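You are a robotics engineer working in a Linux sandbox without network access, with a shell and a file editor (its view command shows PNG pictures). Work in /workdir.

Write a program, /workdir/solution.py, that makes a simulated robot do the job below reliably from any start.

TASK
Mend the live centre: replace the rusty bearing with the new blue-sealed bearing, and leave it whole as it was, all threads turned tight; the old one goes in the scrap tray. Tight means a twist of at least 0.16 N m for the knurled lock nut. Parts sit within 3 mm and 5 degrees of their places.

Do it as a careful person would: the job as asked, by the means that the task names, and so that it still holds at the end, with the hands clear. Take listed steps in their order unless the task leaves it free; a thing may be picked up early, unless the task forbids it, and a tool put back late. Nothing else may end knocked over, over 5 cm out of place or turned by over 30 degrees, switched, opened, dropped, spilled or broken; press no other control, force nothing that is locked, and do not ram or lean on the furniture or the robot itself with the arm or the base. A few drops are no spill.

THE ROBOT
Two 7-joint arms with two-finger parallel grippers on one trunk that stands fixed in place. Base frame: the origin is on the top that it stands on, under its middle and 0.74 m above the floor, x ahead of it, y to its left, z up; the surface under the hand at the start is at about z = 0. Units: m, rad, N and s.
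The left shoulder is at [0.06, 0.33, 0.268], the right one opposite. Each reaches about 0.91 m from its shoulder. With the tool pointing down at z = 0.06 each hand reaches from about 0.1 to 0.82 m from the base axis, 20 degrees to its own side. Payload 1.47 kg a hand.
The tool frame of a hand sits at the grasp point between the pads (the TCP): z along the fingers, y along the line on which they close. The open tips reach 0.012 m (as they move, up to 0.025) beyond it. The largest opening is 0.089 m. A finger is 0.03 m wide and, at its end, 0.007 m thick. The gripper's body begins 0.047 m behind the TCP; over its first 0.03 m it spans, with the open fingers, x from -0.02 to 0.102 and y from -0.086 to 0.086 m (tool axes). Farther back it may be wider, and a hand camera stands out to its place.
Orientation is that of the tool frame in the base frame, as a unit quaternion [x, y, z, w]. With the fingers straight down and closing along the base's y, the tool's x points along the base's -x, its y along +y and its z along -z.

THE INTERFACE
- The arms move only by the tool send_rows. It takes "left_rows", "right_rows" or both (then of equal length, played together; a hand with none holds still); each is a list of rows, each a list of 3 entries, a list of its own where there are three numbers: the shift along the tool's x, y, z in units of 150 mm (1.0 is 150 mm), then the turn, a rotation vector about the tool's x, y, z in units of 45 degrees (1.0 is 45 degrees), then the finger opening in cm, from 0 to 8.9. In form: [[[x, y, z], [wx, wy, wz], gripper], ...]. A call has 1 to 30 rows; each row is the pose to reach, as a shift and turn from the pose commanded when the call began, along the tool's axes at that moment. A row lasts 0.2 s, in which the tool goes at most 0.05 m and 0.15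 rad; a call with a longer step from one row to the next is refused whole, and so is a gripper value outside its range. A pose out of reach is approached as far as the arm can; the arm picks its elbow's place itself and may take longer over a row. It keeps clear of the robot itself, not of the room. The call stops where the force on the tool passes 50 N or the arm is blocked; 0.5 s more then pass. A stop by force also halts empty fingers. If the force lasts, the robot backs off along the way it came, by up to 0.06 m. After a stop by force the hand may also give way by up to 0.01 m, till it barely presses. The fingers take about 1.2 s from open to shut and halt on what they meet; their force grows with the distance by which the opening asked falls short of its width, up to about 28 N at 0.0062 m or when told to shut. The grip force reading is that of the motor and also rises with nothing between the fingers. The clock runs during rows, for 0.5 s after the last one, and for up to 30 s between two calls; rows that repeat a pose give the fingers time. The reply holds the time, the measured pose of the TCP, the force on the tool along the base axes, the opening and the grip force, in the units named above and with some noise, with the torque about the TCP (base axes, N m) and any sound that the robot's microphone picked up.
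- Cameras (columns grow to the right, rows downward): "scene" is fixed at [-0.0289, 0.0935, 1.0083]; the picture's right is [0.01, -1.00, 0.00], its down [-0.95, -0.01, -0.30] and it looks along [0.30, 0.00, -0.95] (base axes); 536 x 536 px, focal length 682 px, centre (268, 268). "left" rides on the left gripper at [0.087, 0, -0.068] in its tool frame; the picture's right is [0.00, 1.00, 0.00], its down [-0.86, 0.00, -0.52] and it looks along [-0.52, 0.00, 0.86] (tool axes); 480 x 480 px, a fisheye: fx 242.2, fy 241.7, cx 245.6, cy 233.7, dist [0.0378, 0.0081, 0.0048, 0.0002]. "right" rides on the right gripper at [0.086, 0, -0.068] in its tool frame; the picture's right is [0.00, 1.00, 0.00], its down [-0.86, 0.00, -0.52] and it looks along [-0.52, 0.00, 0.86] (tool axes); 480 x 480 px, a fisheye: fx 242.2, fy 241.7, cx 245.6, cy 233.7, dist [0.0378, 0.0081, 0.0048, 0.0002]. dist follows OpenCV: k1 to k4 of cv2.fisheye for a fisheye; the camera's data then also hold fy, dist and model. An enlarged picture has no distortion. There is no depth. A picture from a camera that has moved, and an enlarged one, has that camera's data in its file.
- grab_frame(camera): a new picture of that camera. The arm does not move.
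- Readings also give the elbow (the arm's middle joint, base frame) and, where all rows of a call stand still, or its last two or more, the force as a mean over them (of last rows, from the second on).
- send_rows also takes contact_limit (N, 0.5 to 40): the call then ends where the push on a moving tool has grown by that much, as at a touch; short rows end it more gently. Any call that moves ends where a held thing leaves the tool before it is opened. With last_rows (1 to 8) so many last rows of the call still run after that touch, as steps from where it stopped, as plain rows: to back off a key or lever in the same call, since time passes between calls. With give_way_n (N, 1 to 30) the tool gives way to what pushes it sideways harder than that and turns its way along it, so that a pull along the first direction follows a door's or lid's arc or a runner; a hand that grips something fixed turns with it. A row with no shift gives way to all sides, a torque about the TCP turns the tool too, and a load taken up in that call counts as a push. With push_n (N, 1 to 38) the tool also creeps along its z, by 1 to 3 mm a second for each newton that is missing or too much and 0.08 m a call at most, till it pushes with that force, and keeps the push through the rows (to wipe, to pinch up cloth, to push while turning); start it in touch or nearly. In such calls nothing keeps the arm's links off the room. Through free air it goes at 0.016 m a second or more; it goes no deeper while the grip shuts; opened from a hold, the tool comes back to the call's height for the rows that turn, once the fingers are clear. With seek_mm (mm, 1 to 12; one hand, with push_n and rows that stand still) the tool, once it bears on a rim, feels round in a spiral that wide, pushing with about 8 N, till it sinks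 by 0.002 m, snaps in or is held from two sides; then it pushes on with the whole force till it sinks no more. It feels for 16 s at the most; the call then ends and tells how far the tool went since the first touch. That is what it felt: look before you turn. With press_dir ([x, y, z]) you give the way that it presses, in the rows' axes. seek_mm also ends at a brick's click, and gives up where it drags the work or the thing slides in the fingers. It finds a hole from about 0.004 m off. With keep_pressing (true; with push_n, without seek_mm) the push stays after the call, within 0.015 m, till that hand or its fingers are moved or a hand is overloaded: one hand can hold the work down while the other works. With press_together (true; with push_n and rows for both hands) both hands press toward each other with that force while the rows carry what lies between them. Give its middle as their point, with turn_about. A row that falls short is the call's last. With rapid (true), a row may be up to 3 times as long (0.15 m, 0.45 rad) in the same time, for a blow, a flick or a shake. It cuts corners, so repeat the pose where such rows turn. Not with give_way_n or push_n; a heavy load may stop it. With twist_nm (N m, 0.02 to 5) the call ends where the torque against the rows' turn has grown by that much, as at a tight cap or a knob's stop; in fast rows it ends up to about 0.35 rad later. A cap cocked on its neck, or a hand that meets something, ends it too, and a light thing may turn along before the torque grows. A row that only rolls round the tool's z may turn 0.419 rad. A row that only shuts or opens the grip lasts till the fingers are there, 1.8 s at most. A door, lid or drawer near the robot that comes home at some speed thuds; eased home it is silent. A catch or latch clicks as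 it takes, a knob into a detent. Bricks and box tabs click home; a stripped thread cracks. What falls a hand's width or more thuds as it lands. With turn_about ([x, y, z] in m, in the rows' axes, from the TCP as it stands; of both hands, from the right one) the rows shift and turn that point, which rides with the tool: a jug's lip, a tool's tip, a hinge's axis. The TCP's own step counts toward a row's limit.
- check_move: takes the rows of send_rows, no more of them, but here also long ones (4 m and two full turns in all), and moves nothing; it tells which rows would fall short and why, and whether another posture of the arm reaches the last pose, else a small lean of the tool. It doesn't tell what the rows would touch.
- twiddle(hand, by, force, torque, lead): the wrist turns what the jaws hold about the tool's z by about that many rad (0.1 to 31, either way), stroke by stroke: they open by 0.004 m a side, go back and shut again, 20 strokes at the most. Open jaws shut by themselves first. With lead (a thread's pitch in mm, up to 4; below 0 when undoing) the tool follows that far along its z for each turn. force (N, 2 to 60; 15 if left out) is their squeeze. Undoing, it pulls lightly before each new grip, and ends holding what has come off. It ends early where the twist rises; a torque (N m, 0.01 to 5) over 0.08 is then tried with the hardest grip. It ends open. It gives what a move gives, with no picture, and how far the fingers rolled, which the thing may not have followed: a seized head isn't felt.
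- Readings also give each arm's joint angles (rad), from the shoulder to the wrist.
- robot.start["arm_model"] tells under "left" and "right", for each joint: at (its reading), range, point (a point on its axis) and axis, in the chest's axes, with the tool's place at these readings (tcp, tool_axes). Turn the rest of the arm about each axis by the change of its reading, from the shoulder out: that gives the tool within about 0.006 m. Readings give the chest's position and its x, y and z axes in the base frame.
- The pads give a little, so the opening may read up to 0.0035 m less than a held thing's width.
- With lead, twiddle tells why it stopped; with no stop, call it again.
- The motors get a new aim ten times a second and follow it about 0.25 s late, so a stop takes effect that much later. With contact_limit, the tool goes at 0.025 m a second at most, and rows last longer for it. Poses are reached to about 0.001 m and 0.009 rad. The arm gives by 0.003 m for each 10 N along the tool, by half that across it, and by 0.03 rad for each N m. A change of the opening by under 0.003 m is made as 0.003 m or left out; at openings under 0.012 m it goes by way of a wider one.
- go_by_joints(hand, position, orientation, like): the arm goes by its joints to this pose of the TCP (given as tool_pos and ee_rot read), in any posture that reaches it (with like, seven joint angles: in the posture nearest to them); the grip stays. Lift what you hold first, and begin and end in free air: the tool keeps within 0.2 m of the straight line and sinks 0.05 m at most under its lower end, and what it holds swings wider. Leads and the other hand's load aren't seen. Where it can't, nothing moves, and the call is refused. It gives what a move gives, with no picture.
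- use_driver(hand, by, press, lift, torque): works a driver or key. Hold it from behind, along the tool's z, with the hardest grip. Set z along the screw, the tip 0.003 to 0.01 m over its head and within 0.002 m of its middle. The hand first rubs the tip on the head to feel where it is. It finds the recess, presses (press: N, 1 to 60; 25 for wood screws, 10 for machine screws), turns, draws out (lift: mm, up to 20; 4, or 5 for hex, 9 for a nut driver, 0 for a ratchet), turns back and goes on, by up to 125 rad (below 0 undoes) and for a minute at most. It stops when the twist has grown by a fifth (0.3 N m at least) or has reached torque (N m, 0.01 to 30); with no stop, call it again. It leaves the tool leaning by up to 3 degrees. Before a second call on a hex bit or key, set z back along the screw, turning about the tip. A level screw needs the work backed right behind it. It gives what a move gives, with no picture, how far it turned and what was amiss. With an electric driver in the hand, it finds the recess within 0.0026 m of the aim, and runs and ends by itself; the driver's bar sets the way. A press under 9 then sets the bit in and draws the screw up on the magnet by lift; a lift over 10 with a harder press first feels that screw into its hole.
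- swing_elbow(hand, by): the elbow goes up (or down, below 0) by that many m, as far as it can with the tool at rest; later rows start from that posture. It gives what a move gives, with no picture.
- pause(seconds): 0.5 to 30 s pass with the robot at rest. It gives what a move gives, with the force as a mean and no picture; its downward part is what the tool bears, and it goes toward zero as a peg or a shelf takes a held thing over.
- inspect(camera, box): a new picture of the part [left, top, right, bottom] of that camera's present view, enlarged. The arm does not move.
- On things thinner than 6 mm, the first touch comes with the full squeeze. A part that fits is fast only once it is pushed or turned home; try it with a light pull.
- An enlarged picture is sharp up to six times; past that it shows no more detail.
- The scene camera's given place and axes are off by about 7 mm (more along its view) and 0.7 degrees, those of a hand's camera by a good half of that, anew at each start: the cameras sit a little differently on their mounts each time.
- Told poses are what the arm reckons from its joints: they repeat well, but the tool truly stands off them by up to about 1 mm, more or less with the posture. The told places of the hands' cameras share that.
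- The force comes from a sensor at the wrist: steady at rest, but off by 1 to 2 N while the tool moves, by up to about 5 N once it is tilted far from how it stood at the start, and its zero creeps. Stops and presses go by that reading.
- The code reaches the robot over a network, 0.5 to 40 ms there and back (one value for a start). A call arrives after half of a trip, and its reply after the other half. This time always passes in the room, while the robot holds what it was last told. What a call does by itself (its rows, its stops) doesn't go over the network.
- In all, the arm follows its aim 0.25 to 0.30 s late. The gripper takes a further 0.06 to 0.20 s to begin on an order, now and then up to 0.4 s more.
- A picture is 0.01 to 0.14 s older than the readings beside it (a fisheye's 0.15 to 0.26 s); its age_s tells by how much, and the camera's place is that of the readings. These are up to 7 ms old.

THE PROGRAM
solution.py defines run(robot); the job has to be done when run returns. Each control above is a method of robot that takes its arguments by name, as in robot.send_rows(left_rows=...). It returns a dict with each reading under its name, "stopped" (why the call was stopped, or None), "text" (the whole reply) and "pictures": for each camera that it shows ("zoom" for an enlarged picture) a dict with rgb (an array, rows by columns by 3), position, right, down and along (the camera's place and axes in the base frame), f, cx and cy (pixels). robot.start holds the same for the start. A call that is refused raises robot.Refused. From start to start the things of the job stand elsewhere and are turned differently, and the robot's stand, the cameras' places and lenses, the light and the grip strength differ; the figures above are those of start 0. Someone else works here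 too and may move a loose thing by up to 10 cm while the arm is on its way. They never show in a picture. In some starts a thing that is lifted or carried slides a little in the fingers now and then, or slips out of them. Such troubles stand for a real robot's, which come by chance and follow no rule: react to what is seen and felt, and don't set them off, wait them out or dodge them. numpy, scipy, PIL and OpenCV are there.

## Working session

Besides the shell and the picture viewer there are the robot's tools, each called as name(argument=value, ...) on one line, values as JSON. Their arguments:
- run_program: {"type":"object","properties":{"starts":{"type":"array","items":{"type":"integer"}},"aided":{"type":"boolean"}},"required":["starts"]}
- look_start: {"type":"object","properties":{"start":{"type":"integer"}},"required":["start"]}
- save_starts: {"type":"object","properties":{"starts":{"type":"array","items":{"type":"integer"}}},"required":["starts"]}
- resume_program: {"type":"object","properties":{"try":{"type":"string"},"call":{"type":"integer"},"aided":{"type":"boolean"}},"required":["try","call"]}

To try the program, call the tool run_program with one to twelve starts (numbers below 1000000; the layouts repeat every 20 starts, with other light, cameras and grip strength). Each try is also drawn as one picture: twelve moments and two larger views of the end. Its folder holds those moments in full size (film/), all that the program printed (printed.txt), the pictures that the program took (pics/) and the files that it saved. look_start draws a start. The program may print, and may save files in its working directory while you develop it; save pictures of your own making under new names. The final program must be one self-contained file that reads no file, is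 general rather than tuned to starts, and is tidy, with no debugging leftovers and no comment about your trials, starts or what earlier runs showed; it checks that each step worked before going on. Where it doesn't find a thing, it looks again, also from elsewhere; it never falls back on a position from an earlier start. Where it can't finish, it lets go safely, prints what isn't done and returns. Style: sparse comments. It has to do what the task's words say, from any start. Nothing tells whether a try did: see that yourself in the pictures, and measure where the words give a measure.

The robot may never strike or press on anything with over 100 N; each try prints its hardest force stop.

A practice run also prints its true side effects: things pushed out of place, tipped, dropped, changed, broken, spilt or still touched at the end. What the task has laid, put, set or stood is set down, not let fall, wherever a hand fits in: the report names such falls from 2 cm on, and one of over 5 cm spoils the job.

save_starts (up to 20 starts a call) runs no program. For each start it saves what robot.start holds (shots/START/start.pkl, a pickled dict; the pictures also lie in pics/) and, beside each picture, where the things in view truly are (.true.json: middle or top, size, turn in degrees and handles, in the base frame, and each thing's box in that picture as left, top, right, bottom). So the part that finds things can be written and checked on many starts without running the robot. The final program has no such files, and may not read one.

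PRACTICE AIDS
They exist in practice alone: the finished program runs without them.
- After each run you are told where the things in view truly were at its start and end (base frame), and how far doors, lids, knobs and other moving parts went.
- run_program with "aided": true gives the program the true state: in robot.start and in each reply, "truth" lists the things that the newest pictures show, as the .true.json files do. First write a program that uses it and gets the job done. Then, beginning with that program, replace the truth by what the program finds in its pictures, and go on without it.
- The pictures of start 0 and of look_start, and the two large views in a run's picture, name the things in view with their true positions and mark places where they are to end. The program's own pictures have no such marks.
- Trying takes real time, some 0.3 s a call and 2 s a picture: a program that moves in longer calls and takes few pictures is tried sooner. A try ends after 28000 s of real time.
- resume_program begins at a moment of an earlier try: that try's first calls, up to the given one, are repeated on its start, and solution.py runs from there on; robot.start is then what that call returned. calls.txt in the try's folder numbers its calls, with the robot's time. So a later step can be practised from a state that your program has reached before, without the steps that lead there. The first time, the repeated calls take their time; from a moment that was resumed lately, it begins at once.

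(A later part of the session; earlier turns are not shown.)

run_program(starts=[214,164,145,149,152,153,143,234], aided=true)

```text
start 214: the program ran to its end; ended at 1875 s after 1658 calls; force stops 0; side effects: none; picture: runs/035_start214/film.png
truly, at the start (base frame, m): blue-sealed bearing middle [0.044, 0.141, 0.006], turned 24.0 degrees; cone head middle [0.141, -0.057, 0.076], turned -45.0 degrees; centre scrap top [0.354, -0.269, 0.004], turned -45.0 degrees; leaflet middle [0.355, 0.022, 0.133], turned -35.0 degrees; scrap tray middle [0.354, -0.269, 0.014], turned -45.0 degrees; blue valve middle [0.481, -0.382, 0.038], turned -45.0 degrees
truly, at the end (base frame, m): blue-sealed bearing middle [0.094, 0.041, 0.006], turned 10.0 degrees; brass spacer middle [0.385, -0.374, 0.009], turned -113.0 degrees; red-sealed bearing middle [0.049, -0.094, 0.006], turned 0.0 degrees; cone head middle [0.306, -0.454, 0.044], turned -178.0 degrees; knurled lock nut middle [0.269, -0.154, 0.007], turned 175.0 degrees; rusty bearing middle [0.354, -0.269, 0.01], turned 158.0 degrees; centre scrap top [0.354, -0.269, 0.004], turned -45.0 degrees; leaflet middle [0.355, 0.022, 0.133], turned -35.0 degrees
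The test lets the cone head fall at 17 of 18 [ 0.306 -0.454  0.33 ]
Trying again: the cone head has slipped out.
The hunt ends: cone head at [ 0.304 -0.456  0.044] tilt 0 true ([0.304, -0.456, 0.044], 0)
Trying again: the red bearing has slipped out.
The test lets the blue bearing fall at 4 of 9 [0.099 0.007 0.25 ]
Trying again: the blue bearing has slipped out.
The hunt ends: blue bearing at [0.099 0.027 0.006] tilt 0 true ([0.099, 0.027, 0.006], 0)
The hunt ends: blue bearing at [0.099 0.027 0.006] tilt 0 true ([0.099, 0.027, 0.006], 0)
Trying again: the fingers met something on the way to the blue bearing.
The hunt ends: blue bearing at [0.099 0.028 0.006] tilt 0 true ([0.099, 0.027, 0.006], 0)
The hunt ends: blue bearing at [0.098 0.027 0.006] tilt 0 true ([0.099, 0.027, 0.006], 0)
Trying again: the fingers met something on the way to the blue bearing.
The hunt ends: blue bearing at [0.099 0.027 0.006] tilt 0 true ([0.099, 0.027, 0.006], 0)
The hunt ends: blue bearing at [0.098 0.027 0.006] tilt 0 true ([0.099, 0.027, 0.006], 0)
Trying again: the fingers met something on the way to the blue bearing.
The hunt ends: blue bearing at [0.099 0.027 0.006] tilt 0 true ([0.099, 0.027, 0.006], 0)
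The hunt ends: blue bearing at [0.099 0.027 0.006] tilt 0 true ([0.099, 0.027, 0.006], 0)
Trying again: the fingers met something on the way to the blue bearing.
The hunt ends: blue bearing at [0.099 0.027 0.006] tilt 0 true ([0.099, 0.027, 0.006], 0)
Trying again: the hand cannot get there.
The hunt ends: blue bearing at [0.099 0.028 0.006] tilt 0 true ([0.099, 0.027, 0.006], 0)
Trying again: the hand cannot get there.
The hunt ends: blue bearing at [0.099 0.026 0.006] tilt 0 true ([0.099, 0.027, 0.006], 0)
The hunt ends: blue bearing at [0.098 0.027 0.006] tilt 0 true ([0.099, 0.027, 0.006], 0)
Trying again: the fingers have not closed on the blue bearing as they should.
The hunt ends: blue bearing at [0.094 0.042 0.006] tilt 0 true ([0.094, 0.041, 0.006], 0)
solution.py:701: RuntimeWarning: invalid value encountered in scalar subtract
  strain.max() - strain[[0, -1]].max(), stops))
Trying again: the fingers met something on the way to the blue bearing.
The hunt ends: blue bearing at [0.094 0.041 0.006] tilt 0 true ([0.094, 0.041, 0.006], 0)
Giving up: too many attempts. Not done: fit the blue bearing; fit the spacer; fit the red bearing; fit the lock nut; fit the cone head.

start 164: the program ran to its end; ended at 1573 s after 1085 calls; force stops 0; side effects: none; picture: runs/035_start164/film.png
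truly, at the start (base frame, m): blue-sealed bearing middle [0.187, 0.207, 0.006], turned 82.0 degrees; cone head middle [0.26, 0.16, 0.076], turned -90.0 degrees; centre scrap top [0.26, -0.14, 0.004], turned -90.0 degrees; leaflet middle [0.547, 0.143, 0.133], turned -83.0 degrees; scrap tray middle [0.26, -0.14, 0.014], turned -90.0 degrees
truly, at the end (base frame, m): blue-sealed bearing middle [0.26, 0.16, 0.042], turned 99.0 degrees; cone head middle [0.26, 0.161, 0.076], turned -126.0 degrees; rusty bearing middle [0.259, -0.141, 0.01], turned -90.0 degrees; centre scrap top [0.26, -0.14, 0.004], turned -90.0 degrees; leaflet middle [0.547, 0.143, 0.133], turned -83.0 degrees; scrap tray middle [0.26, -0.14, 0.014], turned -90.0 degrees
solution.py:701: RuntimeWarning: invalid value encountered in scalar subtract
  strain.max() - strain[[0, -1]].max(), stops))
The test lets the cone head fall at 3 of 7 [0.154 0.115 0.162]
Trying again: the cone head has slipped out.
The hunt ends: cone head at [0.123 0.151 0.026] tilt 90 true ([0.122, 0.152, 0.026], 90)
Trying again: the cone head has slipped out.
The hunt ends: cone head at [0.12  0.094 0.026] tilt 90 true ([0.119, 0.097, 0.026], 90)
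Trying again: the cone head has slipped out.
The hunt ends: cone head at [0.115 0.097 0.026] tilt 90 true ([0.113, 0.094, 0.026], 90)
The test lets the lock nut fall at 2 of 6 [0.271 0.074 0.14 ]
Trying again: the lock nut has slipped out.
The hunt ends: lock nut at [0.275 0.083 0.006] tilt 0 true ([0.276, 0.084, 0.007], 180)
The test lets the red bearing fall at 1 of 7 [0.302 0.105 0.138]
Trying again: the red bearing has slipped out.
The hunt ends: red bearing at [0.286 0.122 0.02 ] tilt 0 true ([0.26, 0.16, 0.072], 0)
Trying again: the spacer has slipped out.
The test lets the spacer fall at 2 of 7 [0.204 0.087 0.141]
Trying again: the spacer has slipped out.
The hunt ends: spacer at [0.11  0.095 0.015] tilt 90 true ([0.11, 0.095, 0.015], 90)
The test lets the spacer fall at 5 of 7 [ 0.129 -0.04   0.142]
Trying again: the spacer has slipped out.
The hunt ends: spacer at [ 0.139 -0.024  0.015] tilt 90 true ([0.141, -0.022, 0.015], 90)
Trying again: the hand cannot get there.
The hunt ends: blue bearing at [0.186 0.206 0.006] tilt 0 true ([0.187, 0.207, 0.006], 0)
Trying again: the fingers met something on the way to the blue bearing.
The hunt ends: blue bearing at [0.127 0.193 0.006] tilt 0 true ([0.187, 0.207, 0.006], 0)
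The test lets the blue bearing fall at 8 of 15 [ 0.28  -0.002  0.141]
Trying again: the blue bearing has slipped out.
The hunt ends: blue bearing at [ 0.277 -0.007  0.006] tilt 0 true ([0.278, -0.006, 0.006], 0)
The test lets the blue bearing fall at 0 of 7 [0.273 0.041 0.137]
Trying again: the blue bearing has slipped out.
The hunt ends: blue bearing at [ 0.267 -0.002  0.006] tilt 0 true ([0.267, -0.001, 0.006], 0)
Trying again: the lock nut slides over the thread, so it may be upside down.
The lock nut has taken 0.35 N m.
The live centre is mended.

start 145: the program ran to its end; ended at 907 s after 569 calls; force stops 0; side effects: none; picture: runs/035_start145/film.png
truly, at the start (base frame, m): blue-sealed bearing middle [0.102, 0.205, 0.006], turned 125.0 degrees; cone head middle [0.21, 0.01, 0.076], turned -90.0 degrees; centre scrap top [0.21, -0.29, 0.004], turned -90.0 degrees; leaflet middle [0.508, 0.06, 0.133], turned -85.0 degrees; scrap tray middle [0.21, -0.29, 0.014], turned -90.0 degrees; blue valve middle [0.22, -0.46, 0.038], turned -90.0 degrees
truly, at the end (base frame, m): blue-sealed bearing middle [0.21, 0.01, 0.042], turned -15.0 degrees; cone head middle [0.21, 0.01, 0.076], turned -149.0 degrees; rusty bearing middle [0.212, -0.289, 0.01], turned -90.0 degrees; centre scrap top [0.21, -0.29, 0.004], turned -90.0 degrees; leaflet middle [0.508, 0.06, 0.133], turned -85.0 degrees; scrap tray middle [0.21, -0.29, 0.014], turned -90.0 degrees
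The test lets the cone head fall at 8 of 8 [0.235 0.198 0.162]
Trying again: the cone head has slipped out.
solution.py:701: RuntimeWarning: invalid value encountered in scalar subtract
  strain.max() - strain[[0, -1]].max(), stops))
The hunt ends: cone head at [0.242 0.212 0.044] tilt 0 true ([0.242, 0.212, 0.044], 0)
The test lets the cone head fall at 2 of 3 [0.271 0.158 0.162]
Trying again: the cone head has slipped out.
The hunt ends: cone head at [0.266 0.163 0.044] tilt 0 true ([0.266, 0.164, 0.044], 0)
The test lets the blue bearing fall at 7 of 16 [ 0.199 -0.007  0.141]
Trying again: the blue bearing has slipped out.
The hunt ends: blue bearing at [-0.04   0.154  0.006] tilt 0 true ([-0.04, 0.155, 0.006], 0)
The test lets the blue bearing fall at 12 of 19 [ 0.244 -0.123  0.143]
Trying again: the blue bearing has slipped out.
The hunt ends: blue bearing at [ 0.192 -0.08   0.006] tilt 0 true ([0.192, -0.08, 0.006], 180)
The test lets the spacer fall at 6 of 6 [0.21  0.01  0.141]
Trying again: the spacer has slipped out.
The test lets the red bearing fall at 7 of 7 [0.21  0.01  0.138]
Trying again: the red bearing has slipped out.
The lock nut has taken 0.34 N m.
The live centre is mended.

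start 149: the program ran to its end; ended at 916 s after 543 calls; force stops 0; side effects: none; picture: runs/035_start149/film.png
truly, at the start (base frame, m): blue-sealed bearing middle [0.028, 0.704, 0.006], turned 102.0 degrees; cone head middle [0.21, 0.51, 0.076], turned -90.0 degrees; centre scrap top [0.21, 0.21, 0.004], turned -90.0 degrees; leaflet middle [0.489, -0.18, 0.133], turned -90.0 degrees; blue valve middle [0.22, 0.04, 0.038], turned -90.0 degrees; red valve middle [0.22, -0.02, 0.038], turned -90.0 degrees; yellow valve middle [0.22, -0.08, 0.038], turned -90.0 degrees; valve block middle [0.22, -0.02, 0.008], turned -90.0 degrees
truly, at the end (base frame, m): blue-sealed bearing middle [0.21, 0.51, 0.042], turned -101.0 degrees; brass spacer middle [0.21, 0.51, 0.057], turned -45.0 degrees; red-sealed bearing middle [0.21, 0.51, 0.072], turned -90.0 degrees; cone head middle [0.21, 0.511, 0.076], turned -97.0 degrees; knurled lock nut middle [0.21, 0.51, 0.084], turned 11.0 degrees; rusty bearing middle [0.21, 0.207, 0.01], turned 45.0 degrees; centre scrap top [0.21, 0.21, 0.004], turned -90.0 degrees; leaflet middle [0.433, 0.487, 0.133], turned -97.0 degrees; scrap tray middle [0.21, 0.21, 0.014], turned -90.0 degrees; leaflet middle [0.489, -0.18, 0.133], turned -90.0 degrees
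The test lets the cone head fall at 11 of 11 [0.177 0.757 0.162]
Trying again: the cone head has slipped out.
The hunt ends: cone head at [0.175 0.762 0.044] tilt 0 true ([0.175, 0.762, 0.044], 0)
The test lets the lock nut fall at 5 of 6 [0.21 0.51 0.14]
Trying again: the lock nut has slipped out.
The hunt ends: lock nut at [0.142 0.582 0.015] tilt 90 true ([0.141, 0.582, 0.015], 90)
The lock nut has taken 0.39 N m.
The test lets the cone head fall at 7 of 10 [0.207 0.535 0.162]
Trying again: the cone head has slipped out.
The hunt ends: cone head at [0.288 0.542 0.027] tilt 120 true ([0.292, 0.541, 0.027], 109)
solution.py:701: RuntimeWarning: invalid value encountered in scalar subtract
  strain.max() - strain[[0, -1]].max(), stops))
The live centre is mended.

start 152: the program ran to its end; ended at 723 s after 452 calls; force stops 0; side effects: none; picture: runs/035_start152/film.png
truly, at the start (base frame, m): blue-sealed bearing middle [0.186, 0.07, 0.006], turned 159.0 degrees; cone head middle [0.21, -0.09, 0.076], turned -90.0 degrees; centre scrap top [0.21, -0.39, 0.004], turned -90.0 degrees; leaflet middle [0.474, -0.064, 0.133], turned -106.0 degrees; blue valve middle [0.22, -0.56, 0.038], turned -90.0 degrees; red valve middle [0.22, -0.62, 0.038], turned -90.0 degrees; scrap tray middle [0.21, -0.39, 0.014], turned -90.0 degrees; valve block middle [0.22, -0.62, 0.008], turned -90.0 degrees; yellow valve middle [0.22, -0.68, 0.038], turned -90.0 degrees; leaflet middle [0.489, -0.78, 0.133], turned -90.0 degrees
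truly, at the end (base frame, m): blue-sealed bearing middle [0.21, -0.09, 0.042], turned 158.0 degrees; cone head middle [0.21, -0.09, 0.076], turned -138.0 degrees; rusty bearing middle [0.212, -0.39, 0.01], turned 89.0 degrees; centre scrap top [0.21, -0.39, 0.004], turned -90.0 degrees; leaflet middle [0.474, -0.064, 0.133], turned -106.0 degrees; scrap tray middle [0.21, -0.39, 0.014], turned -90.0 degrees
Trying again: the fingers have not closed on the red bearing as they should.
The hunt ends: red bearing at [-0.022  0.136  0.006] tilt 0 true ([-0.022, 0.136, 0.006], 0)
The lock nut has taken 0.37 N m.
The test lets the cone head fall at 10 of 11 [ 0.21  -0.09   0.162]
Trying again: the cone head has slipped out.
The live centre is mended.

start 153: the program ran to its end; ended at 903 s after 600 calls; force stops 0; side effects: none; picture: runs/035_start153/film.png
truly, at the start (base frame, m): blue-sealed bearing middle [0.335, 0.047, 0.006], turned -162.0 degrees; cone head middle [0.26, 0.16, 0.076], turned -90.0 degrees; centre scrap top [0.26, -0.14, 0.004], turned -90.0 degrees; scrap tray middle [0.26, -0.14, 0.014], turned -90.0 degrees; leaflet middle [0.554, 0.171, 0.133], turned -99.0 degrees; blue valve middle [0.27, -0.31, 0.038], turned -90.0 degrees; red valve middle [0.27, -0.37, 0.038], turned -90.0 degrees; valve block middle [0.27, -0.37, 0.008], turned -90.0 degrees
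truly, at the end (base frame, m): blue-sealed bearing middle [0.26, 0.16, 0.042], turned 176.0 degrees; brass spacer middle [0.26, 0.16, 0.057], turned -116.0 degrees; red-sealed bearing middle [0.26, 0.16, 0.072], turned -45.0 degrees; cone head middle [0.261, 0.16, 0.076], turned -137.0 degrees; knurled lock nut middle [0.26, 0.16, 0.084], turned -3.0 degrees; rusty bearing middle [0.261, -0.14, 0.01], turned -76.0 degrees; centre scrap top [0.261, -0.141, 0.004], turned -90.0 degrees; leaflet middle [0.554, 0.171, 0.133], turned -99.0 degrees; scrap tray middle [0.261, -0.141, 0.014], turned -90.0 degrees; leaflet middle [0.539, -0.53, 0.133], turned -90.0 degrees
The test lets the red bearing fall at 4 of 7 [0.177 0.051 0.138]
Trying again: the red bearing has slipped out.
The hunt ends: red bearing at [0.192 0.071 0.006] tilt 0 true ([0.192, 0.071, 0.006], 0)
The test lets the rusty bearing fall at 5 of 12 [ 0.26  -0.013  0.14 ]
Trying again: the rusty bearing has slipped out.
The hunt ends: rusty bearing at [0.259 0.02  0.018] tilt 40 true ([0.258, 0.019, 0.015], 29)
The test lets the rusty bearing fall at 2 of 6 [ 0.259 -0.1    0.142]
Trying again: the rusty bearing has slipped out.
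solution.py:701: RuntimeWarning: invalid value encountered in scalar subtract
  strain.max() - strain[[0, -1]].max(), stops))
The hunt ends: rusty bearing at [ 0.16  -0.107  0.006] tilt 0 true ([0.159, -0.108, 0.006], 0)
The test lets the lock nut fall at 4 of 6 [0.26 0.16 0.14]
Trying again: the lock nut has slipped out.
The hunt ends: lock nut at [0.253 0.112 0.02 ] tilt 0 true ([0.252, 0.11, 0.021], 0)
The lock nut has taken 0.33 N m.
The test lets the cone head fall at 9 of 9 [0.26  0.16  0.162]
Trying again: the cone head has slipped out.
Trying again: the cone head has slipped out.
The live centre is mended.

start 143: the program ran to its end; ended at 944 s after 578 calls; force stops 0; side effects: none; picture: runs/035_start143/film.png
truly, at the start (base frame, m): blue-sealed bearing middle [0.393, 0.158, 0.006], turned -57.0 degrees; cone head middle [0.26, 0.16, 0.076], turned -90.0 degrees; centre scrap top [0.26, -0.14, 0.004], turned -90.0 degrees; leaflet middle [0.581, 0.134, 0.133], turned -90.0 degrees; scrap tray middle [0.26, -0.14, 0.014], turned -90.0 degrees
truly, at the end (base frame, m): blue-sealed bearing middle [0.26, 0.16, 0.042], turned -67.0 degrees; brass spacer middle [0.26, 0.16, 0.057], turned -128.0 degrees; red-sealed bearing middle [0.26, 0.16, 0.072], turned -119.0 degrees; cone head middle [0.26, 0.16, 0.076], turned -146.0 degrees; knurled lock nut middle [0.26, 0.16, 0.084], turned -16.0 degrees; rusty bearing middle [0.261, -0.139, 0.01], turned 158.0 degrees; centre scrap top [0.26, -0.14, 0.004], turned -90.0 degrees; leaflet middle [0.581, 0.134, 0.133], turned -90.0 degrees; scrap tray middle [0.26, -0.14, 0.014], turned -90.0 degrees; leaflet middle [0.539, -0.53, 0.133], turned -90.0 degrees
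Trying again: the cone head has slipped out.
The hunt ends: cone head at [0.348 0.363 0.044] tilt 0 true ([0.347, 0.362, 0.044], 0)
The test lets the cone head fall at 0 of 3 [0.361 0.4   0.162]
Trying again: the cone head has slipped out.
The hunt ends: cone head at [0.346 0.35  0.044] tilt 0 true ([0.345, 0.35, 0.044], 0)
The test lets the cone head fall at 2 of 3 [0.368 0.419 0.162]
Trying again: the cone head has slipped out.
The hunt ends: cone head at [0.343 0.452 0.026] tilt 90 true ([0.343, 0.455, 0.026], 90)
The test lets the spacer fall at 3 of 6 [0.346 0.094 0.141]
Trying again: the spacer has slipped out.
The hunt ends: spacer at [0.319 0.115 0.009] tilt 0 true ([0.319, 0.114, 0.009], 0)
The test lets the blue bearing fall at 6 of 6 [0.26  0.16  0.137]
Trying again: the blue bearing has slipped out.
The lock nut has taken 0.38 N m.
The live centre is mended.

start 234: the program ran to its end; ended at 789 s after 571 calls; force stops 0; side effects: centre bearing old was dropped, not set down; picture: runs/035_start234/film.png
truly, at the start (base frame, m): blue-sealed bearing middle [0.044, 0.141, 0.006], turned 24.0 degrees; cone head middle [0.141, -0.057, 0.076], turned -45.0 degrees; centre scrap top [0.354, -0.269, 0.004], turned -45.0 degrees; blue valve middle [0.481, -0.382, 0.038], turned -45.0 degrees; leaflet middle [0.355, 0.022, 0.133], turned -35.0 degrees; red valve middle [0.523, -0.424, 0.038], turned -45.0 degrees; yellow valve middle [0.566, -0.466, 0.038], turned -45.0 degrees; valve block middle [0.523, -0.424, 0.008], turned -45.0 degrees; scrap tray middle [0.354, -0.269, 0.014], turned -45.0 degrees
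truly, at the end (base frame, m): blue-sealed bearing middle [0.044, 0.141, 0.006], turned 24.0 degrees; brass spacer middle [0.221, -0.117, 0.009], turned -45.0 degrees; red-sealed bearing middle [-0.077, -0.085, 0.006], turned 0.0 degrees; cone head middle [0.307, -0.454, 0.044], turned -112.0 degrees; knurled lock nut middle [0.268, -0.154, 0.007], turned 38.0 degrees; rusty bearing middle [0.201, 0.02, 0.02], turned -93.0 degrees; centre scrap top [0.354, -0.269, 0.004], turned -45.0 degrees; leaflet middle [0.358, 0.026, 0.133], turned -36.0 degrees; scrap tray middle [0.354, -0.269, 0.014], turned -45.0 degrees
The test lets the lock nut fall at 5 of 7 [ 0.268 -0.154  0.14 ]
Trying again: the lock nut has slipped out.
The hunt ends: lock nut at [ 0.249 -0.142  0.006] tilt 0 true ([0.249, -0.143, 0.007], 180)
Trying again: the rusty bearing has slipped out.
The hunt ends: rusty bearing at [0.198 0.016 0.021] tilt 90 true ([0.201, 0.02, 0.02], 55)
Trying again: the hand cannot get there.
The hunt ends: rusty bearing at [0.198 0.016 0.021] tilt 90 true ([0.201, 0.02, 0.02], 55)
Trying again: the hand cannot get there.
The hunt ends: rusty bearing at [0.197 0.017 0.021] tilt 90 true ([0.201, 0.02, 0.02], 55)
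Trying again: the hand cannot get there.
The hunt ends: rusty bearing at [0.197 0.02  0.021] tilt 90 true ([0.201, 0.02, 0.02], 55)
Trying again: the hand cannot get there.
The hunt ends: rusty bearing at [0.198 0.016 0.021] tilt 90 true ([0.201, 0.02, 0.02], 55)
Trying again: the hand cannot get there.
The hunt ends: rusty bearing at [0.198 0.016 0.021] tilt 90 true ([0.201, 0.02, 0.02], 55)
Trying again: the hand cannot get there.
The hunt ends: rusty bearing at [0.197 0.02  0.021] tilt 90 true ([0.201, 0.02, 0.02], 55)
Trying again: the hand cannot get there.
The hunt ends: rusty bearing at [0.198 0.016 0.021] tilt 90 true ([0.201, 0.02, 0.02], 55)
Trying again: the hand cannot get there.
The hunt ends: rusty bearing at [0.197 0.02  0.021] tilt 90 true ([0.201, 0.02, 0.02], 55)
Trying again: the hand cannot get there.
The hunt ends: rusty bearing at [0.199 0.016 0.021] tilt 90 true ([0.201, 0.02, 0.02], 55)
Trying again: the hand cannot get there.
The hunt ends: rusty bearing at [0.197 0.016 0.021] tilt 90 true ([0.201, 0.02, 0.02], 55)
Trying again: the hand cannot get there.
Giving up: the rusty bearing could not be handled. Not done: put the rusty bearing in the scrap tray; fit the blue bearing; fit the spacer; fit the re
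```

```bash
cd /workdir; ls runs/035_start234 | grep "state\|search" | sed 's/.pkl//' | sort -t_ -k2 -n | tr '\n' ' '; echo; grep -n "Trying again: the rusty" -B12 runs/035_start234/log.txt | cut -c1-200;  grep -n "examine rusty" runs/035_start234/log.txt | head -3 | cut -c1-250; grep -n "met something" -B7 runs/035_start214/log.txt | cut -c1-200 | head -60
```

```text
state_18 state_26 state_35 state_90 search_118 search_132 state_132 state_147 state_154 state_162 state_171 state_180 state_189 state_198 search_223 search_238 state_238 search_257 search_272 state_272 search_291 search_306 state_306 search_325 search_340 state_340 search_354 search_369 state_369 search_388 search_403 state_403 search_422 search_437 state_437 search_451 search_459 search_473 state_473 search_492 search_507 state_507 search_521 search_536 state_536 search_555 search_570 state_570 
206->> scrap rusty bearing t=322 #189
207->> pull_off rusty bearing t=322 #189
208-      #190 323.1 send1 p=[0.2212, -0.1175, 0.1411] yaw=-90 tilt=0.1 F=[-0.3, -0.2, -0.2] Tz=-0.010 w=0.0581  
209-      #191 324.2 go_b p=[0.2209, -0.1176, 0.2005] yaw=-90 tilt=0.3 F=[-0.1, -0.2, -0.1] Tz=-0.010 w=0.0581  
210-      #192 325.4 go_b p=[0.1413, -0.0561, 0.2] yaw=-90 tilt=0.0 F=[-0.2, -0.2, -0.1] Tz=0.000 w=0.0581  
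211-      #193 326.5 go_b p=[0.1412, -0.0572, 0.1372] yaw=-90 tilt=0.2 F=[-0.2, -0.1, 0.0] Tz=0.000 w=0.0581  
212-   hover right [ 0.1415 -0.0565  0.1373] strain 0.45 q [ 1.225 -0.527  0.058  2.805  0.042  0.866  2.815]
213-      #195 327.3 send1 p=[0.1415, -0.0569, 0.1146] yaw=-90 tilt=0.2 F=[-0.4, 0.0, -0.1] Tz=-0.010 w=0.0581  
214-      #196 331.4 send18 p=[0.1413, -0.0563, 0.0618] yaw=-90 tilt=0.1 F=[-0.3, 0.0, 0.0] Tz=0.000 w=0.0581 {'contact_limit': 5} 
215-      #197 333.6 send2 p=[0.1413, -0.0564, 0.0618] yaw=-90 tilt=0.1 F=[-0.3, 0.0, 0.3] Tz=0.000 w=0.0421  
216-      #198 337.4 send16 p=[0.1417, -0.0565, 0.1377] yaw=-90 tilt=0.1 F=[-0.3, -0.1, -1.0] Tz=-0.010 w=0.0421  
217-      #199 339.5 go_b p=[0.1424, -0.0527, 0.2315] yaw=-90 tilt=1.0 F=[-0.4, -0.2, -0.3] Tz=-0.030 w=0.0057  stopped (right hand): the held thing left the tool; the comm
218:Trying again: the rusty bearing has slipped out.
247:   examine rusty bearing True [0.2004 0.0173 0.021 ] est [0.1941 0.0116 0.021 ] true [0.201, 0.02, 0.02] tilt 55 z [-0.005, 0.045] @384 err [-2.6 -4.1  1. ] [0.7071 0.7071 0.    ]
277:   examine rusty bearing True [0.1981 0.0156 0.021 ] est [0.1938 0.012  0.021 ] true [0.201, 0.02, 0.02] tilt 55 z [-0.005, 0.045] @424 err [-3.  -3.7  1. ] [0.7071 0.7071 0.    ]
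307:   examine rusty bearing True [0.1958 0.016  0.021 ] est [0.193  0.0125 0.021 ] true [0.201, 0.02, 0.02] tilt 55 z [-0.005, 0.045] @465 err [-3.8 -3.3  1. ] [0.7071 0.7071 0.    ]
445-      #399 607.5 send2 p=[0.0275, 0.0988, 0.2469] yaw=-45 tilt=48.5 F=[0.2, -1.0, -0.2] Tz=0.070 w=0.0596  
446-   SQUEEZE 3.4 cost 5.6 [0.0275 0.0988 0.2469] [0.0895 0.0178 0.1398] None
447-      #400 613.8 go_b p=[0.0896, 0.0182, 0.2497] yaw=-135 tilt=11.3 F=[0.2, -0.9, 0.0] Tz=0.040 w=0.0596  
448-      #401 615.0 go_b p=[0.0893, 0.018, 0.1396] yaw=-135 tilt=11.6 F=[0.2, -0.7, -0.1] Tz=0.030 w=0.0596  
449-   hover right [0.0895 0.0178 0.1398] strain 20.56 q [ 1.532 -0.372  0.014  2.73  -0.227  0.651 -2.21 ]
450-      #403 615.9 send2 p=[0.0975, 0.0259, 0.0812] yaw=-135 tilt=11.5 F=[-0.1, -0.6, 0.5] Tz=0.030 w=0.0596  
451-      #404 620.0 send19 p=[0.1043, 0.032, 0.0376] yaw=-135 tilt=11.5 F=[-0.3, -1.0, 1.1] Tz=0.010 w=0.0600 {'contact_limit': 5} stopped in row 18 (right hand): the force on the tool change
452:Trying again: the fingers met something on the way to the blue bearing.
--
576-      CHECK right hand would fall short: row 1 (row 1: the arm would meet the robot's body; short by 0.054 m and 0.0 rad; no clear posture reaches the last pose from here)
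577-      #525 760.1 go_b p=[0.0341, 0.0916, 0.2503] yaw=-45 tilt=40.2 F=[0.2, -0.7, -0.1] Tz=0.050 w=0.0596  
578-      #526 766.6 go_b p=[0.0912, 0.0188, 0.2498] yaw=-135 tilt=0.0 F=[0.3, -0.5, -0.2] Tz=0.020 w=0.0596  
579-      #527 767.7 go_b p=[0.0903, 0.0192, 0.1375] yaw=-135 tilt=0.0 F=[0.4, -0.4, 0.1] Tz=0.020 w=0.0596  
580-   hover right [0.0907 0.0191 0.1373] strain 15.42 q [ 1.457 -0.269  0.028  2.599  0.01   0.81  -2.452]
581-      #529 768.7 send2 p=[0.0906, 0.0189, 0.0793] yaw=-135 tilt=0.0 F=[0.3, -0.6, 0.1] Tz=0.020 w=0.0596  
582-      #530 772.5 send18 p=[0.0908, 0.0191, 0.0351] yaw=-135 tilt=0.1 F=[0.3, -0.9, 0.9] Tz=0.020 w=0.0600 {'contact_limit': 5} stopped in row 17 (right hand): the force on the tool change
583:Trying again: the fingers met something on the way to the blue bearing.
--
767-      CHECK right hand would fall short: row 1 (row 1: the arm would meet the robot's body; short by 0.054 m and 0.0 rad; no clear posture reaches the last pose from here)
768-      #700 954.7 go_b p=[0.0376, 0.0882, 0.3299] yaw=-45 tilt=39.7 F=[0.6, -0.8, 0.0] Tz=0.020 w=0.0596  
769-      #701 960.9 go_b p=[0.0857, 0.014, 0.3301] yaw=-135 tilt=11.5 F=[0.2, -0.7, -0.1] Tz=0.030 w=0.0596  
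770-      #702 962.3 go_b p=[0.0854, 0.0145, 0.1397] yaw=-135 tilt=11.8 F=[0.3, -0.9, 0.0] Tz=0.040 w=0.0596  
771-   hover right [0.0857 0.0143 0.1398] strain 21.30 q [ 1.534 -0.387  0.026  2.744 -0.222  0.651 -2.204]
772-      #704 963.3 send2 p=[0.0944, 0.0222, 0.0813] yaw=-135 tilt=11.5 F=[0.3, -0.9, 0.1] Tz=0.040 w=0.0596  
773-      #705 967.3 send19 p=[0.0994, 0.0285, 0.0377] yaw=-135 tilt=11.5 F=[-0.4, -0.5, 1.0] Tz=0.020 w=0.0596 {'contact_limit': 5} stopped in row 17 (right hand): the force on the tool change
774:Trying again: the fingers met something on the way to the blue bearing.
--
978-      #889 1168.5 send4 p=[0.0316, 0.0935, 0.1695] yaw=-4 tilt=47.5 F=[0.4, -0.9, -0.2] Tz=0.050 w=0.0596  
979-      #890 1169.2 send4 p=[0.0319, 0.0937, 0.1698] yaw=-4 tilt=47.5 F=[0.4, -0.9, -0.2] Tz=0.060 w=0.0596  
980-   SQUEEZE 5.8 cost 19.3 [0.0318 0.0942 0.1698] [0.0947 0.0228 0.1373] None
981-      #891 1175.3 go_b p=[0.0944, 0.0234, 0.1374] yaw=-135 tilt=0.1 F=[0.3, -0.7, -0.2] Tz=0.010 w=0.0596  
982-   hover right [0.0947 0.0228 0.1373] strain 15.14 q [ 1.477 -0.251 -0.002  2.585 -0.003  0.808 -2.449]
983-      #893 1176.3 send2 p=[0.095, 0.0226, 0.0786] yaw=-135 tilt=0.3 F=[-0.1, -1.2, -0.5] Tz=0.020 w=0.0596  
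984-      #894 1180.2 send18 p=[0.0947, 0.0228, 0.035] yaw=-135 tilt=0.3 F=[-0.2, -1.0, 0.8] Tz=0.000 w=0.0600 {'contact_limit': 5} stopped in row 17 (right hand): the force on the tool change
985:Trying again: the fingers met something on the way to the blue bearing.
--
1533-      CHECK right hand would fall short: row 1 (row 1: the arm would meet the robot's body; short by 0.039 m and 0.0 rad; no clear posture reaches the last pose from here)
1534-      #1389 1738.0 go_b p=[0.0337, 0.1021, 0.2004] yaw=135 tilt=39.7 F=[-0.4, -0.7, -0.4] Tz=0.100 w=0.0596  
1535-      #1390 1741.4 go_b p=[0.0899, 0.0306, 0.2003] yaw=-113 tilt=0.1 F=[-0.9, -0.5, -0.7] Tz=0.030 w=0.0596  
1536-      #1391 1742.4 go_b p=[0.0905, 0.0307, 0.1366] yaw=-113 tilt=0.1 F=[-0.7, -0.5, -0.6] Tz=0.030 w=0.0596  
1537-   hover right [0.0904 0.0307 0.1373] strain 16.38 q [ 1.466 -0.225  0.019  2.562  0.009  0.805 -2.836]
1538-      #1393 1743.4 send2 p=[0.0902, 0.031, 0.0785] yaw=-113 tilt=0.1 F=[-0.8, -0.6, -0.3] Tz=0.010 w=0.0596  
1539-      #1394 1747.3 send18 p=[0.0906, 0.0306, 0.035] yaw=-113 tilt=0.1 F=[-1.3, -1.1, 1.1] Tz=-0.020 w=0.0596 {'contact_limit': 5} stopped in row 17 (right hand): the force on the tool change
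1540:Trying again: the fingers met something on the way to the blue bearing.
```

View /workdir/runs/035_start234/film.png

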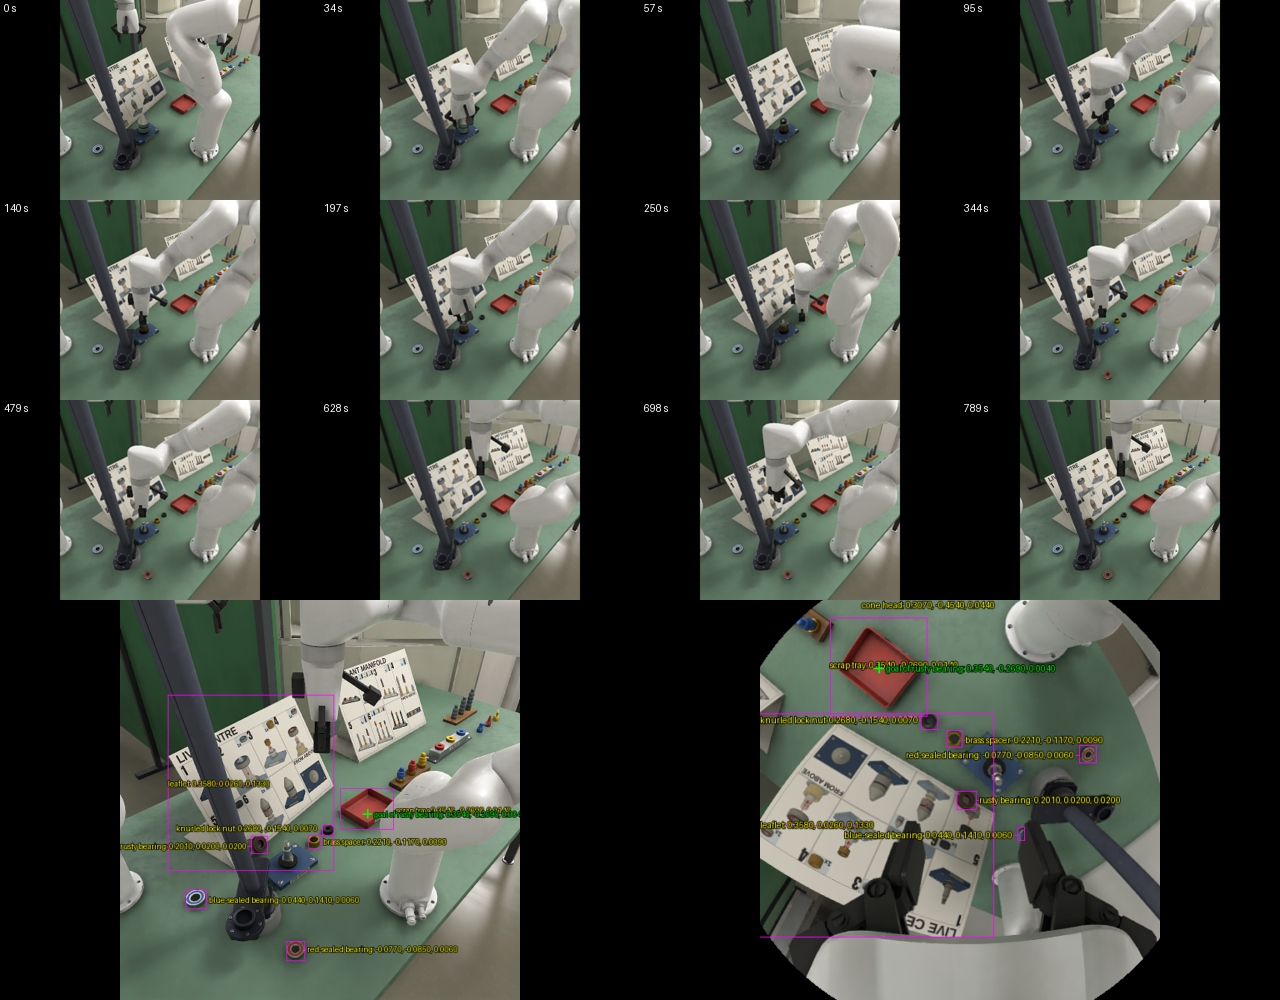

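View /workdir/runs/035_start214/film.png

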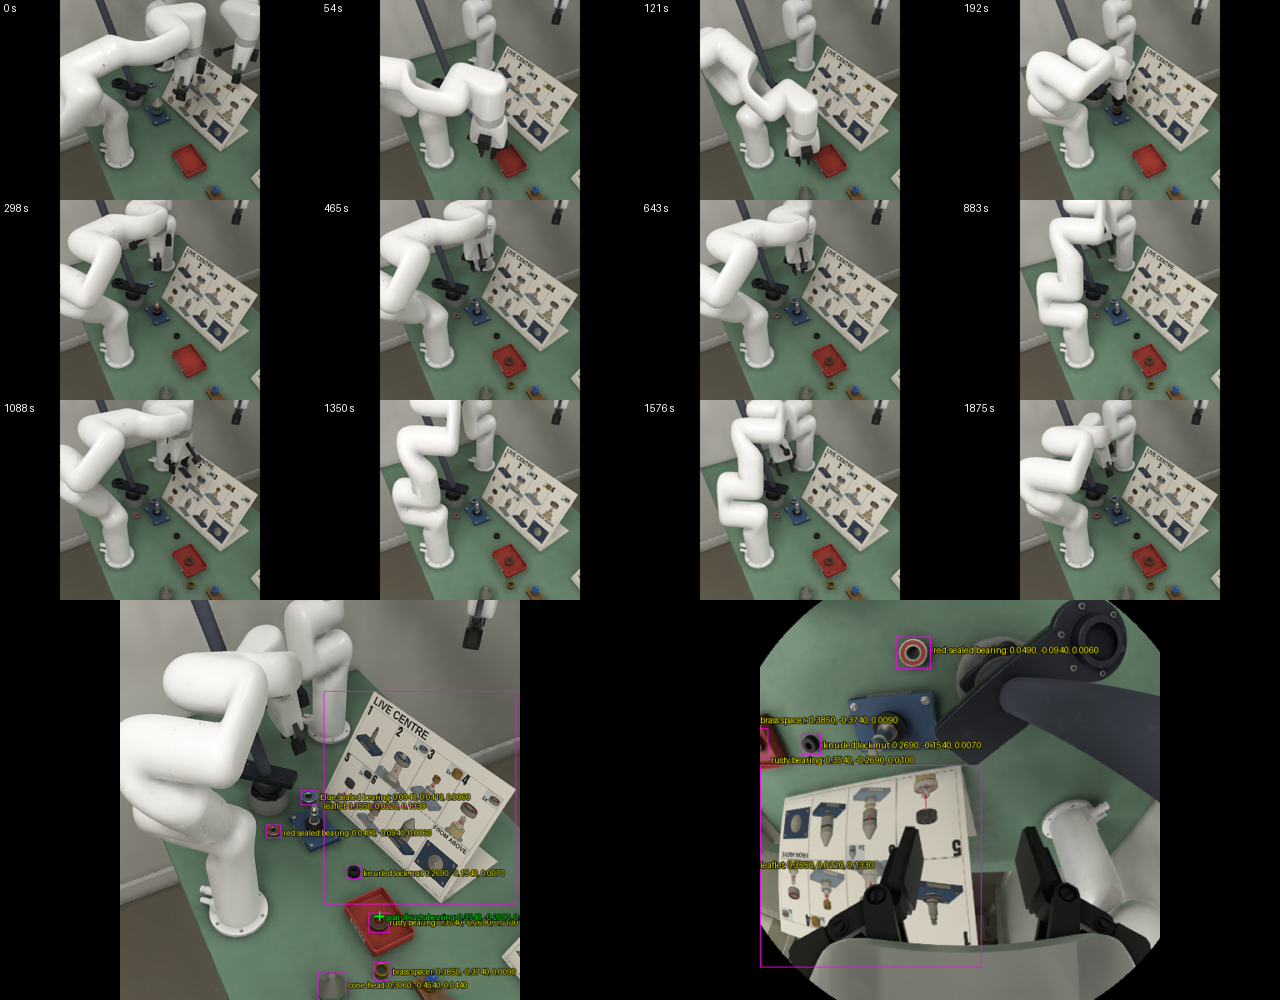

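```bash
cd /workdir; grep -n "cannot get there" -B32 runs/035_start164/log.txt | cut -c1-220; grep -h SQUEEZE runs/035*/log.txt | awk '{print int($2/5)*5}' | sort -n | uniq -c; grep -c seek_mm runs/035*/log.txt; grep -c REFUSED runs/035*/log.txt
```

```text
608-      #596 918.6 send1 p=[0.1875, 0.1999, 0.1592] yaw=9 tilt=1.3 F=[0.2, 0.3, 0.6] Tz=-0.030 w=0.0599  
609-      #597 919.3 send1 p=[0.1875, 0.1999, 0.1592] yaw=9 tilt=1.3 F=[0.2, 0.4, 0.5] Tz=-0.030 w=0.0599  
610-      #598 920.0 send2 p=[0.1875, 0.1999, 0.1592] yaw=9 tilt=1.3 F=[0.2, 0.3, 0.5] Tz=-0.030 w=0.0599  
611-      REFUSED go_by_joints it found no way there; nothing moved
612-      #599 920.8 send1 p=[0.1875, 0.1999, 0.1592] yaw=9 tilt=1.3 F=[0.1, 0.2, 0.6] Tz=-0.030 w=0.0599  
613-      #600 921.5 send1 p=[0.1875, 0.1999, 0.1592] yaw=9 tilt=1.3 F=[0.2, 0.3, 0.6] Tz=-0.030 w=0.0599  
614-      #601 922.3 send1 p=[0.1875, 0.1999, 0.1592] yaw=9 tilt=1.4 F=[0.2, 0.2, 0.5] Tz=-0.030 w=0.0599  
615-      #602 923.0 send1 p=[0.1875, 0.1999, 0.1592] yaw=9 tilt=1.3 F=[0.1, 0.4, 0.5] Tz=-0.030 w=0.0599  
616-      REFUSED go_by_joints it found no way there; nothing moved
617-      #603 923.9 send2 p=[0.1875, 0.1999, 0.1592] yaw=9 tilt=1.4 F=[0.3, 0.2, 0.5] Tz=-0.030 w=0.0599  
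618-      #604 924.6 send3 p=[0.1875, 0.1999, 0.1592] yaw=9 tilt=1.3 F=[0.2, 0.3, 0.6] Tz=-0.030 w=0.0599  
619-      REFUSED go_by_joints it found no way there; nothing moved
620-      #605 925.5 send1 p=[0.1875, 0.1999, 0.1592] yaw=9 tilt=1.3 F=[0.2, 0.3, 0.4] Tz=-0.020 w=0.0599  
621-      #606 926.2 send2 p=[0.1875, 0.1999, 0.1592] yaw=9 tilt=1.3 F=[0.2, 0.3, 0.5] Tz=-0.030 w=0.0599  
622-      REFUSED go_by_joints it found no way there; nothing moved
623-      #607 927.0 send1 p=[0.1883, 0.199, 0.1574] yaw=9 tilt=1.4 F=[0.1, 0.1, 0.4] Tz=-0.030 w=0.0599  
624-      #608 927.7 send1 p=[0.1886, 0.1986, 0.1573] yaw=9 tilt=2.0 F=[-0.1, 0.3, 0.4] Tz=-0.030 w=0.0599  
625-      #609 928.5 send1 p=[0.1887, 0.1983, 0.1584] yaw=9 tilt=2.0 F=[0.1, 0.2, 0.5] Tz=-0.030 w=0.0599  
626-      #610 929.2 send1 p=[0.1887, 0.1983, 0.1602] yaw=9 tilt=2.0 F=[0.3, 0.2, 0.5] Tz=-0.030 w=0.0599  
627-      #611 929.9 send1 p=[0.1888, 0.1995, 0.1644] yaw=9 tilt=2.0 F=[0.0, 0.4, -0.1] Tz=-0.030 w=0.0599  
628-      #612 930.7 send1 p=[0.1883, 0.1999, 0.17] yaw=9 tilt=1.3 F=[0.1, 0.1, 0.2] Tz=-0.030 w=0.0599  
629-      REFUSED go_by_joints it found no way there; nothing moved
630-      #613 931.4 send1 p=[0.1883, 0.1998, 0.1697] yaw=9 tilt=1.4 F=[0.1, 0.1, 0.2] Tz=-0.030 w=0.0599  
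631-      #614 932.2 send2 p=[0.1883, 0.1998, 0.1697] yaw=9 tilt=1.4 F=[0.1, 0.2, 0.3] Tz=-0.030 w=0.0599  
632-      REFUSED go_by_joints it found no way there; nothing moved
633-      #615 933.0 send3 p=[0.1883, 0.1998, 0.1697] yaw=9 tilt=1.4 F=[0.1, 0.1, 0.2] Tz=-0.030 w=0.0599  
634-      REFUSED go_by_joints it found no way there; nothing moved
635-      #616 933.7 send3 p=[0.1883, 0.1998, 0.1697] yaw=9 tilt=1.4 F=[0.0, 0.1, 0.1] Tz=-0.030 w=0.0599  
636-      REFUSED go_by_joints it found no way there; nothing moved
637-      #617 934.6 send1 p=[0.1874, 0.2, 0.1613] yaw=15 tilt=1.4 F=[0.0, 0.2, 0.4] Tz=-0.040 w=0.0599  
638-      #618 935.4 send1 p=[0.1873, 0.1998, 0.1613] yaw=15 tilt=1.4 F=[0.2, 0.3, 0.3] Tz=-0.030 w=0.0599  
639-      #619 936.1 send2 p=[0.1873, 0.1999, 0.1613] yaw=15 tilt=1.4 F=[0.1, 0.2, 0.4] Tz=-0.030 w=0.0599  
640:Trying again: the hand cannot get there.
      5 0
      8 5
     11 10
     13 15
      2 20
      4 25
      3 30
      1 35
      1 45
      1 65
      1 70
      1 85
      1 105
      1 505
runs/035_start143/log.txt:0
runs/035_start145/log.txt:0
runs/035_start149/log.txt:0
runs/035_start152/log.txt:0
runs/035_start153/log.txt:0
runs/035_start164/log.txt:2
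runs/035_start214/log.txt:0
runs/035_start234/log.txt:0
runs/035_start143/log.txt:0
runs/035_start145/log.txt:3
runs/035_start149/log.txt:0
runs/035_start152/log.txt:6
runs/035_start153/log.txt:0
runs/035_start164/log.txt:27
runs/035_start214/log.txt:158
runs/035_start234/log.txt:0
```

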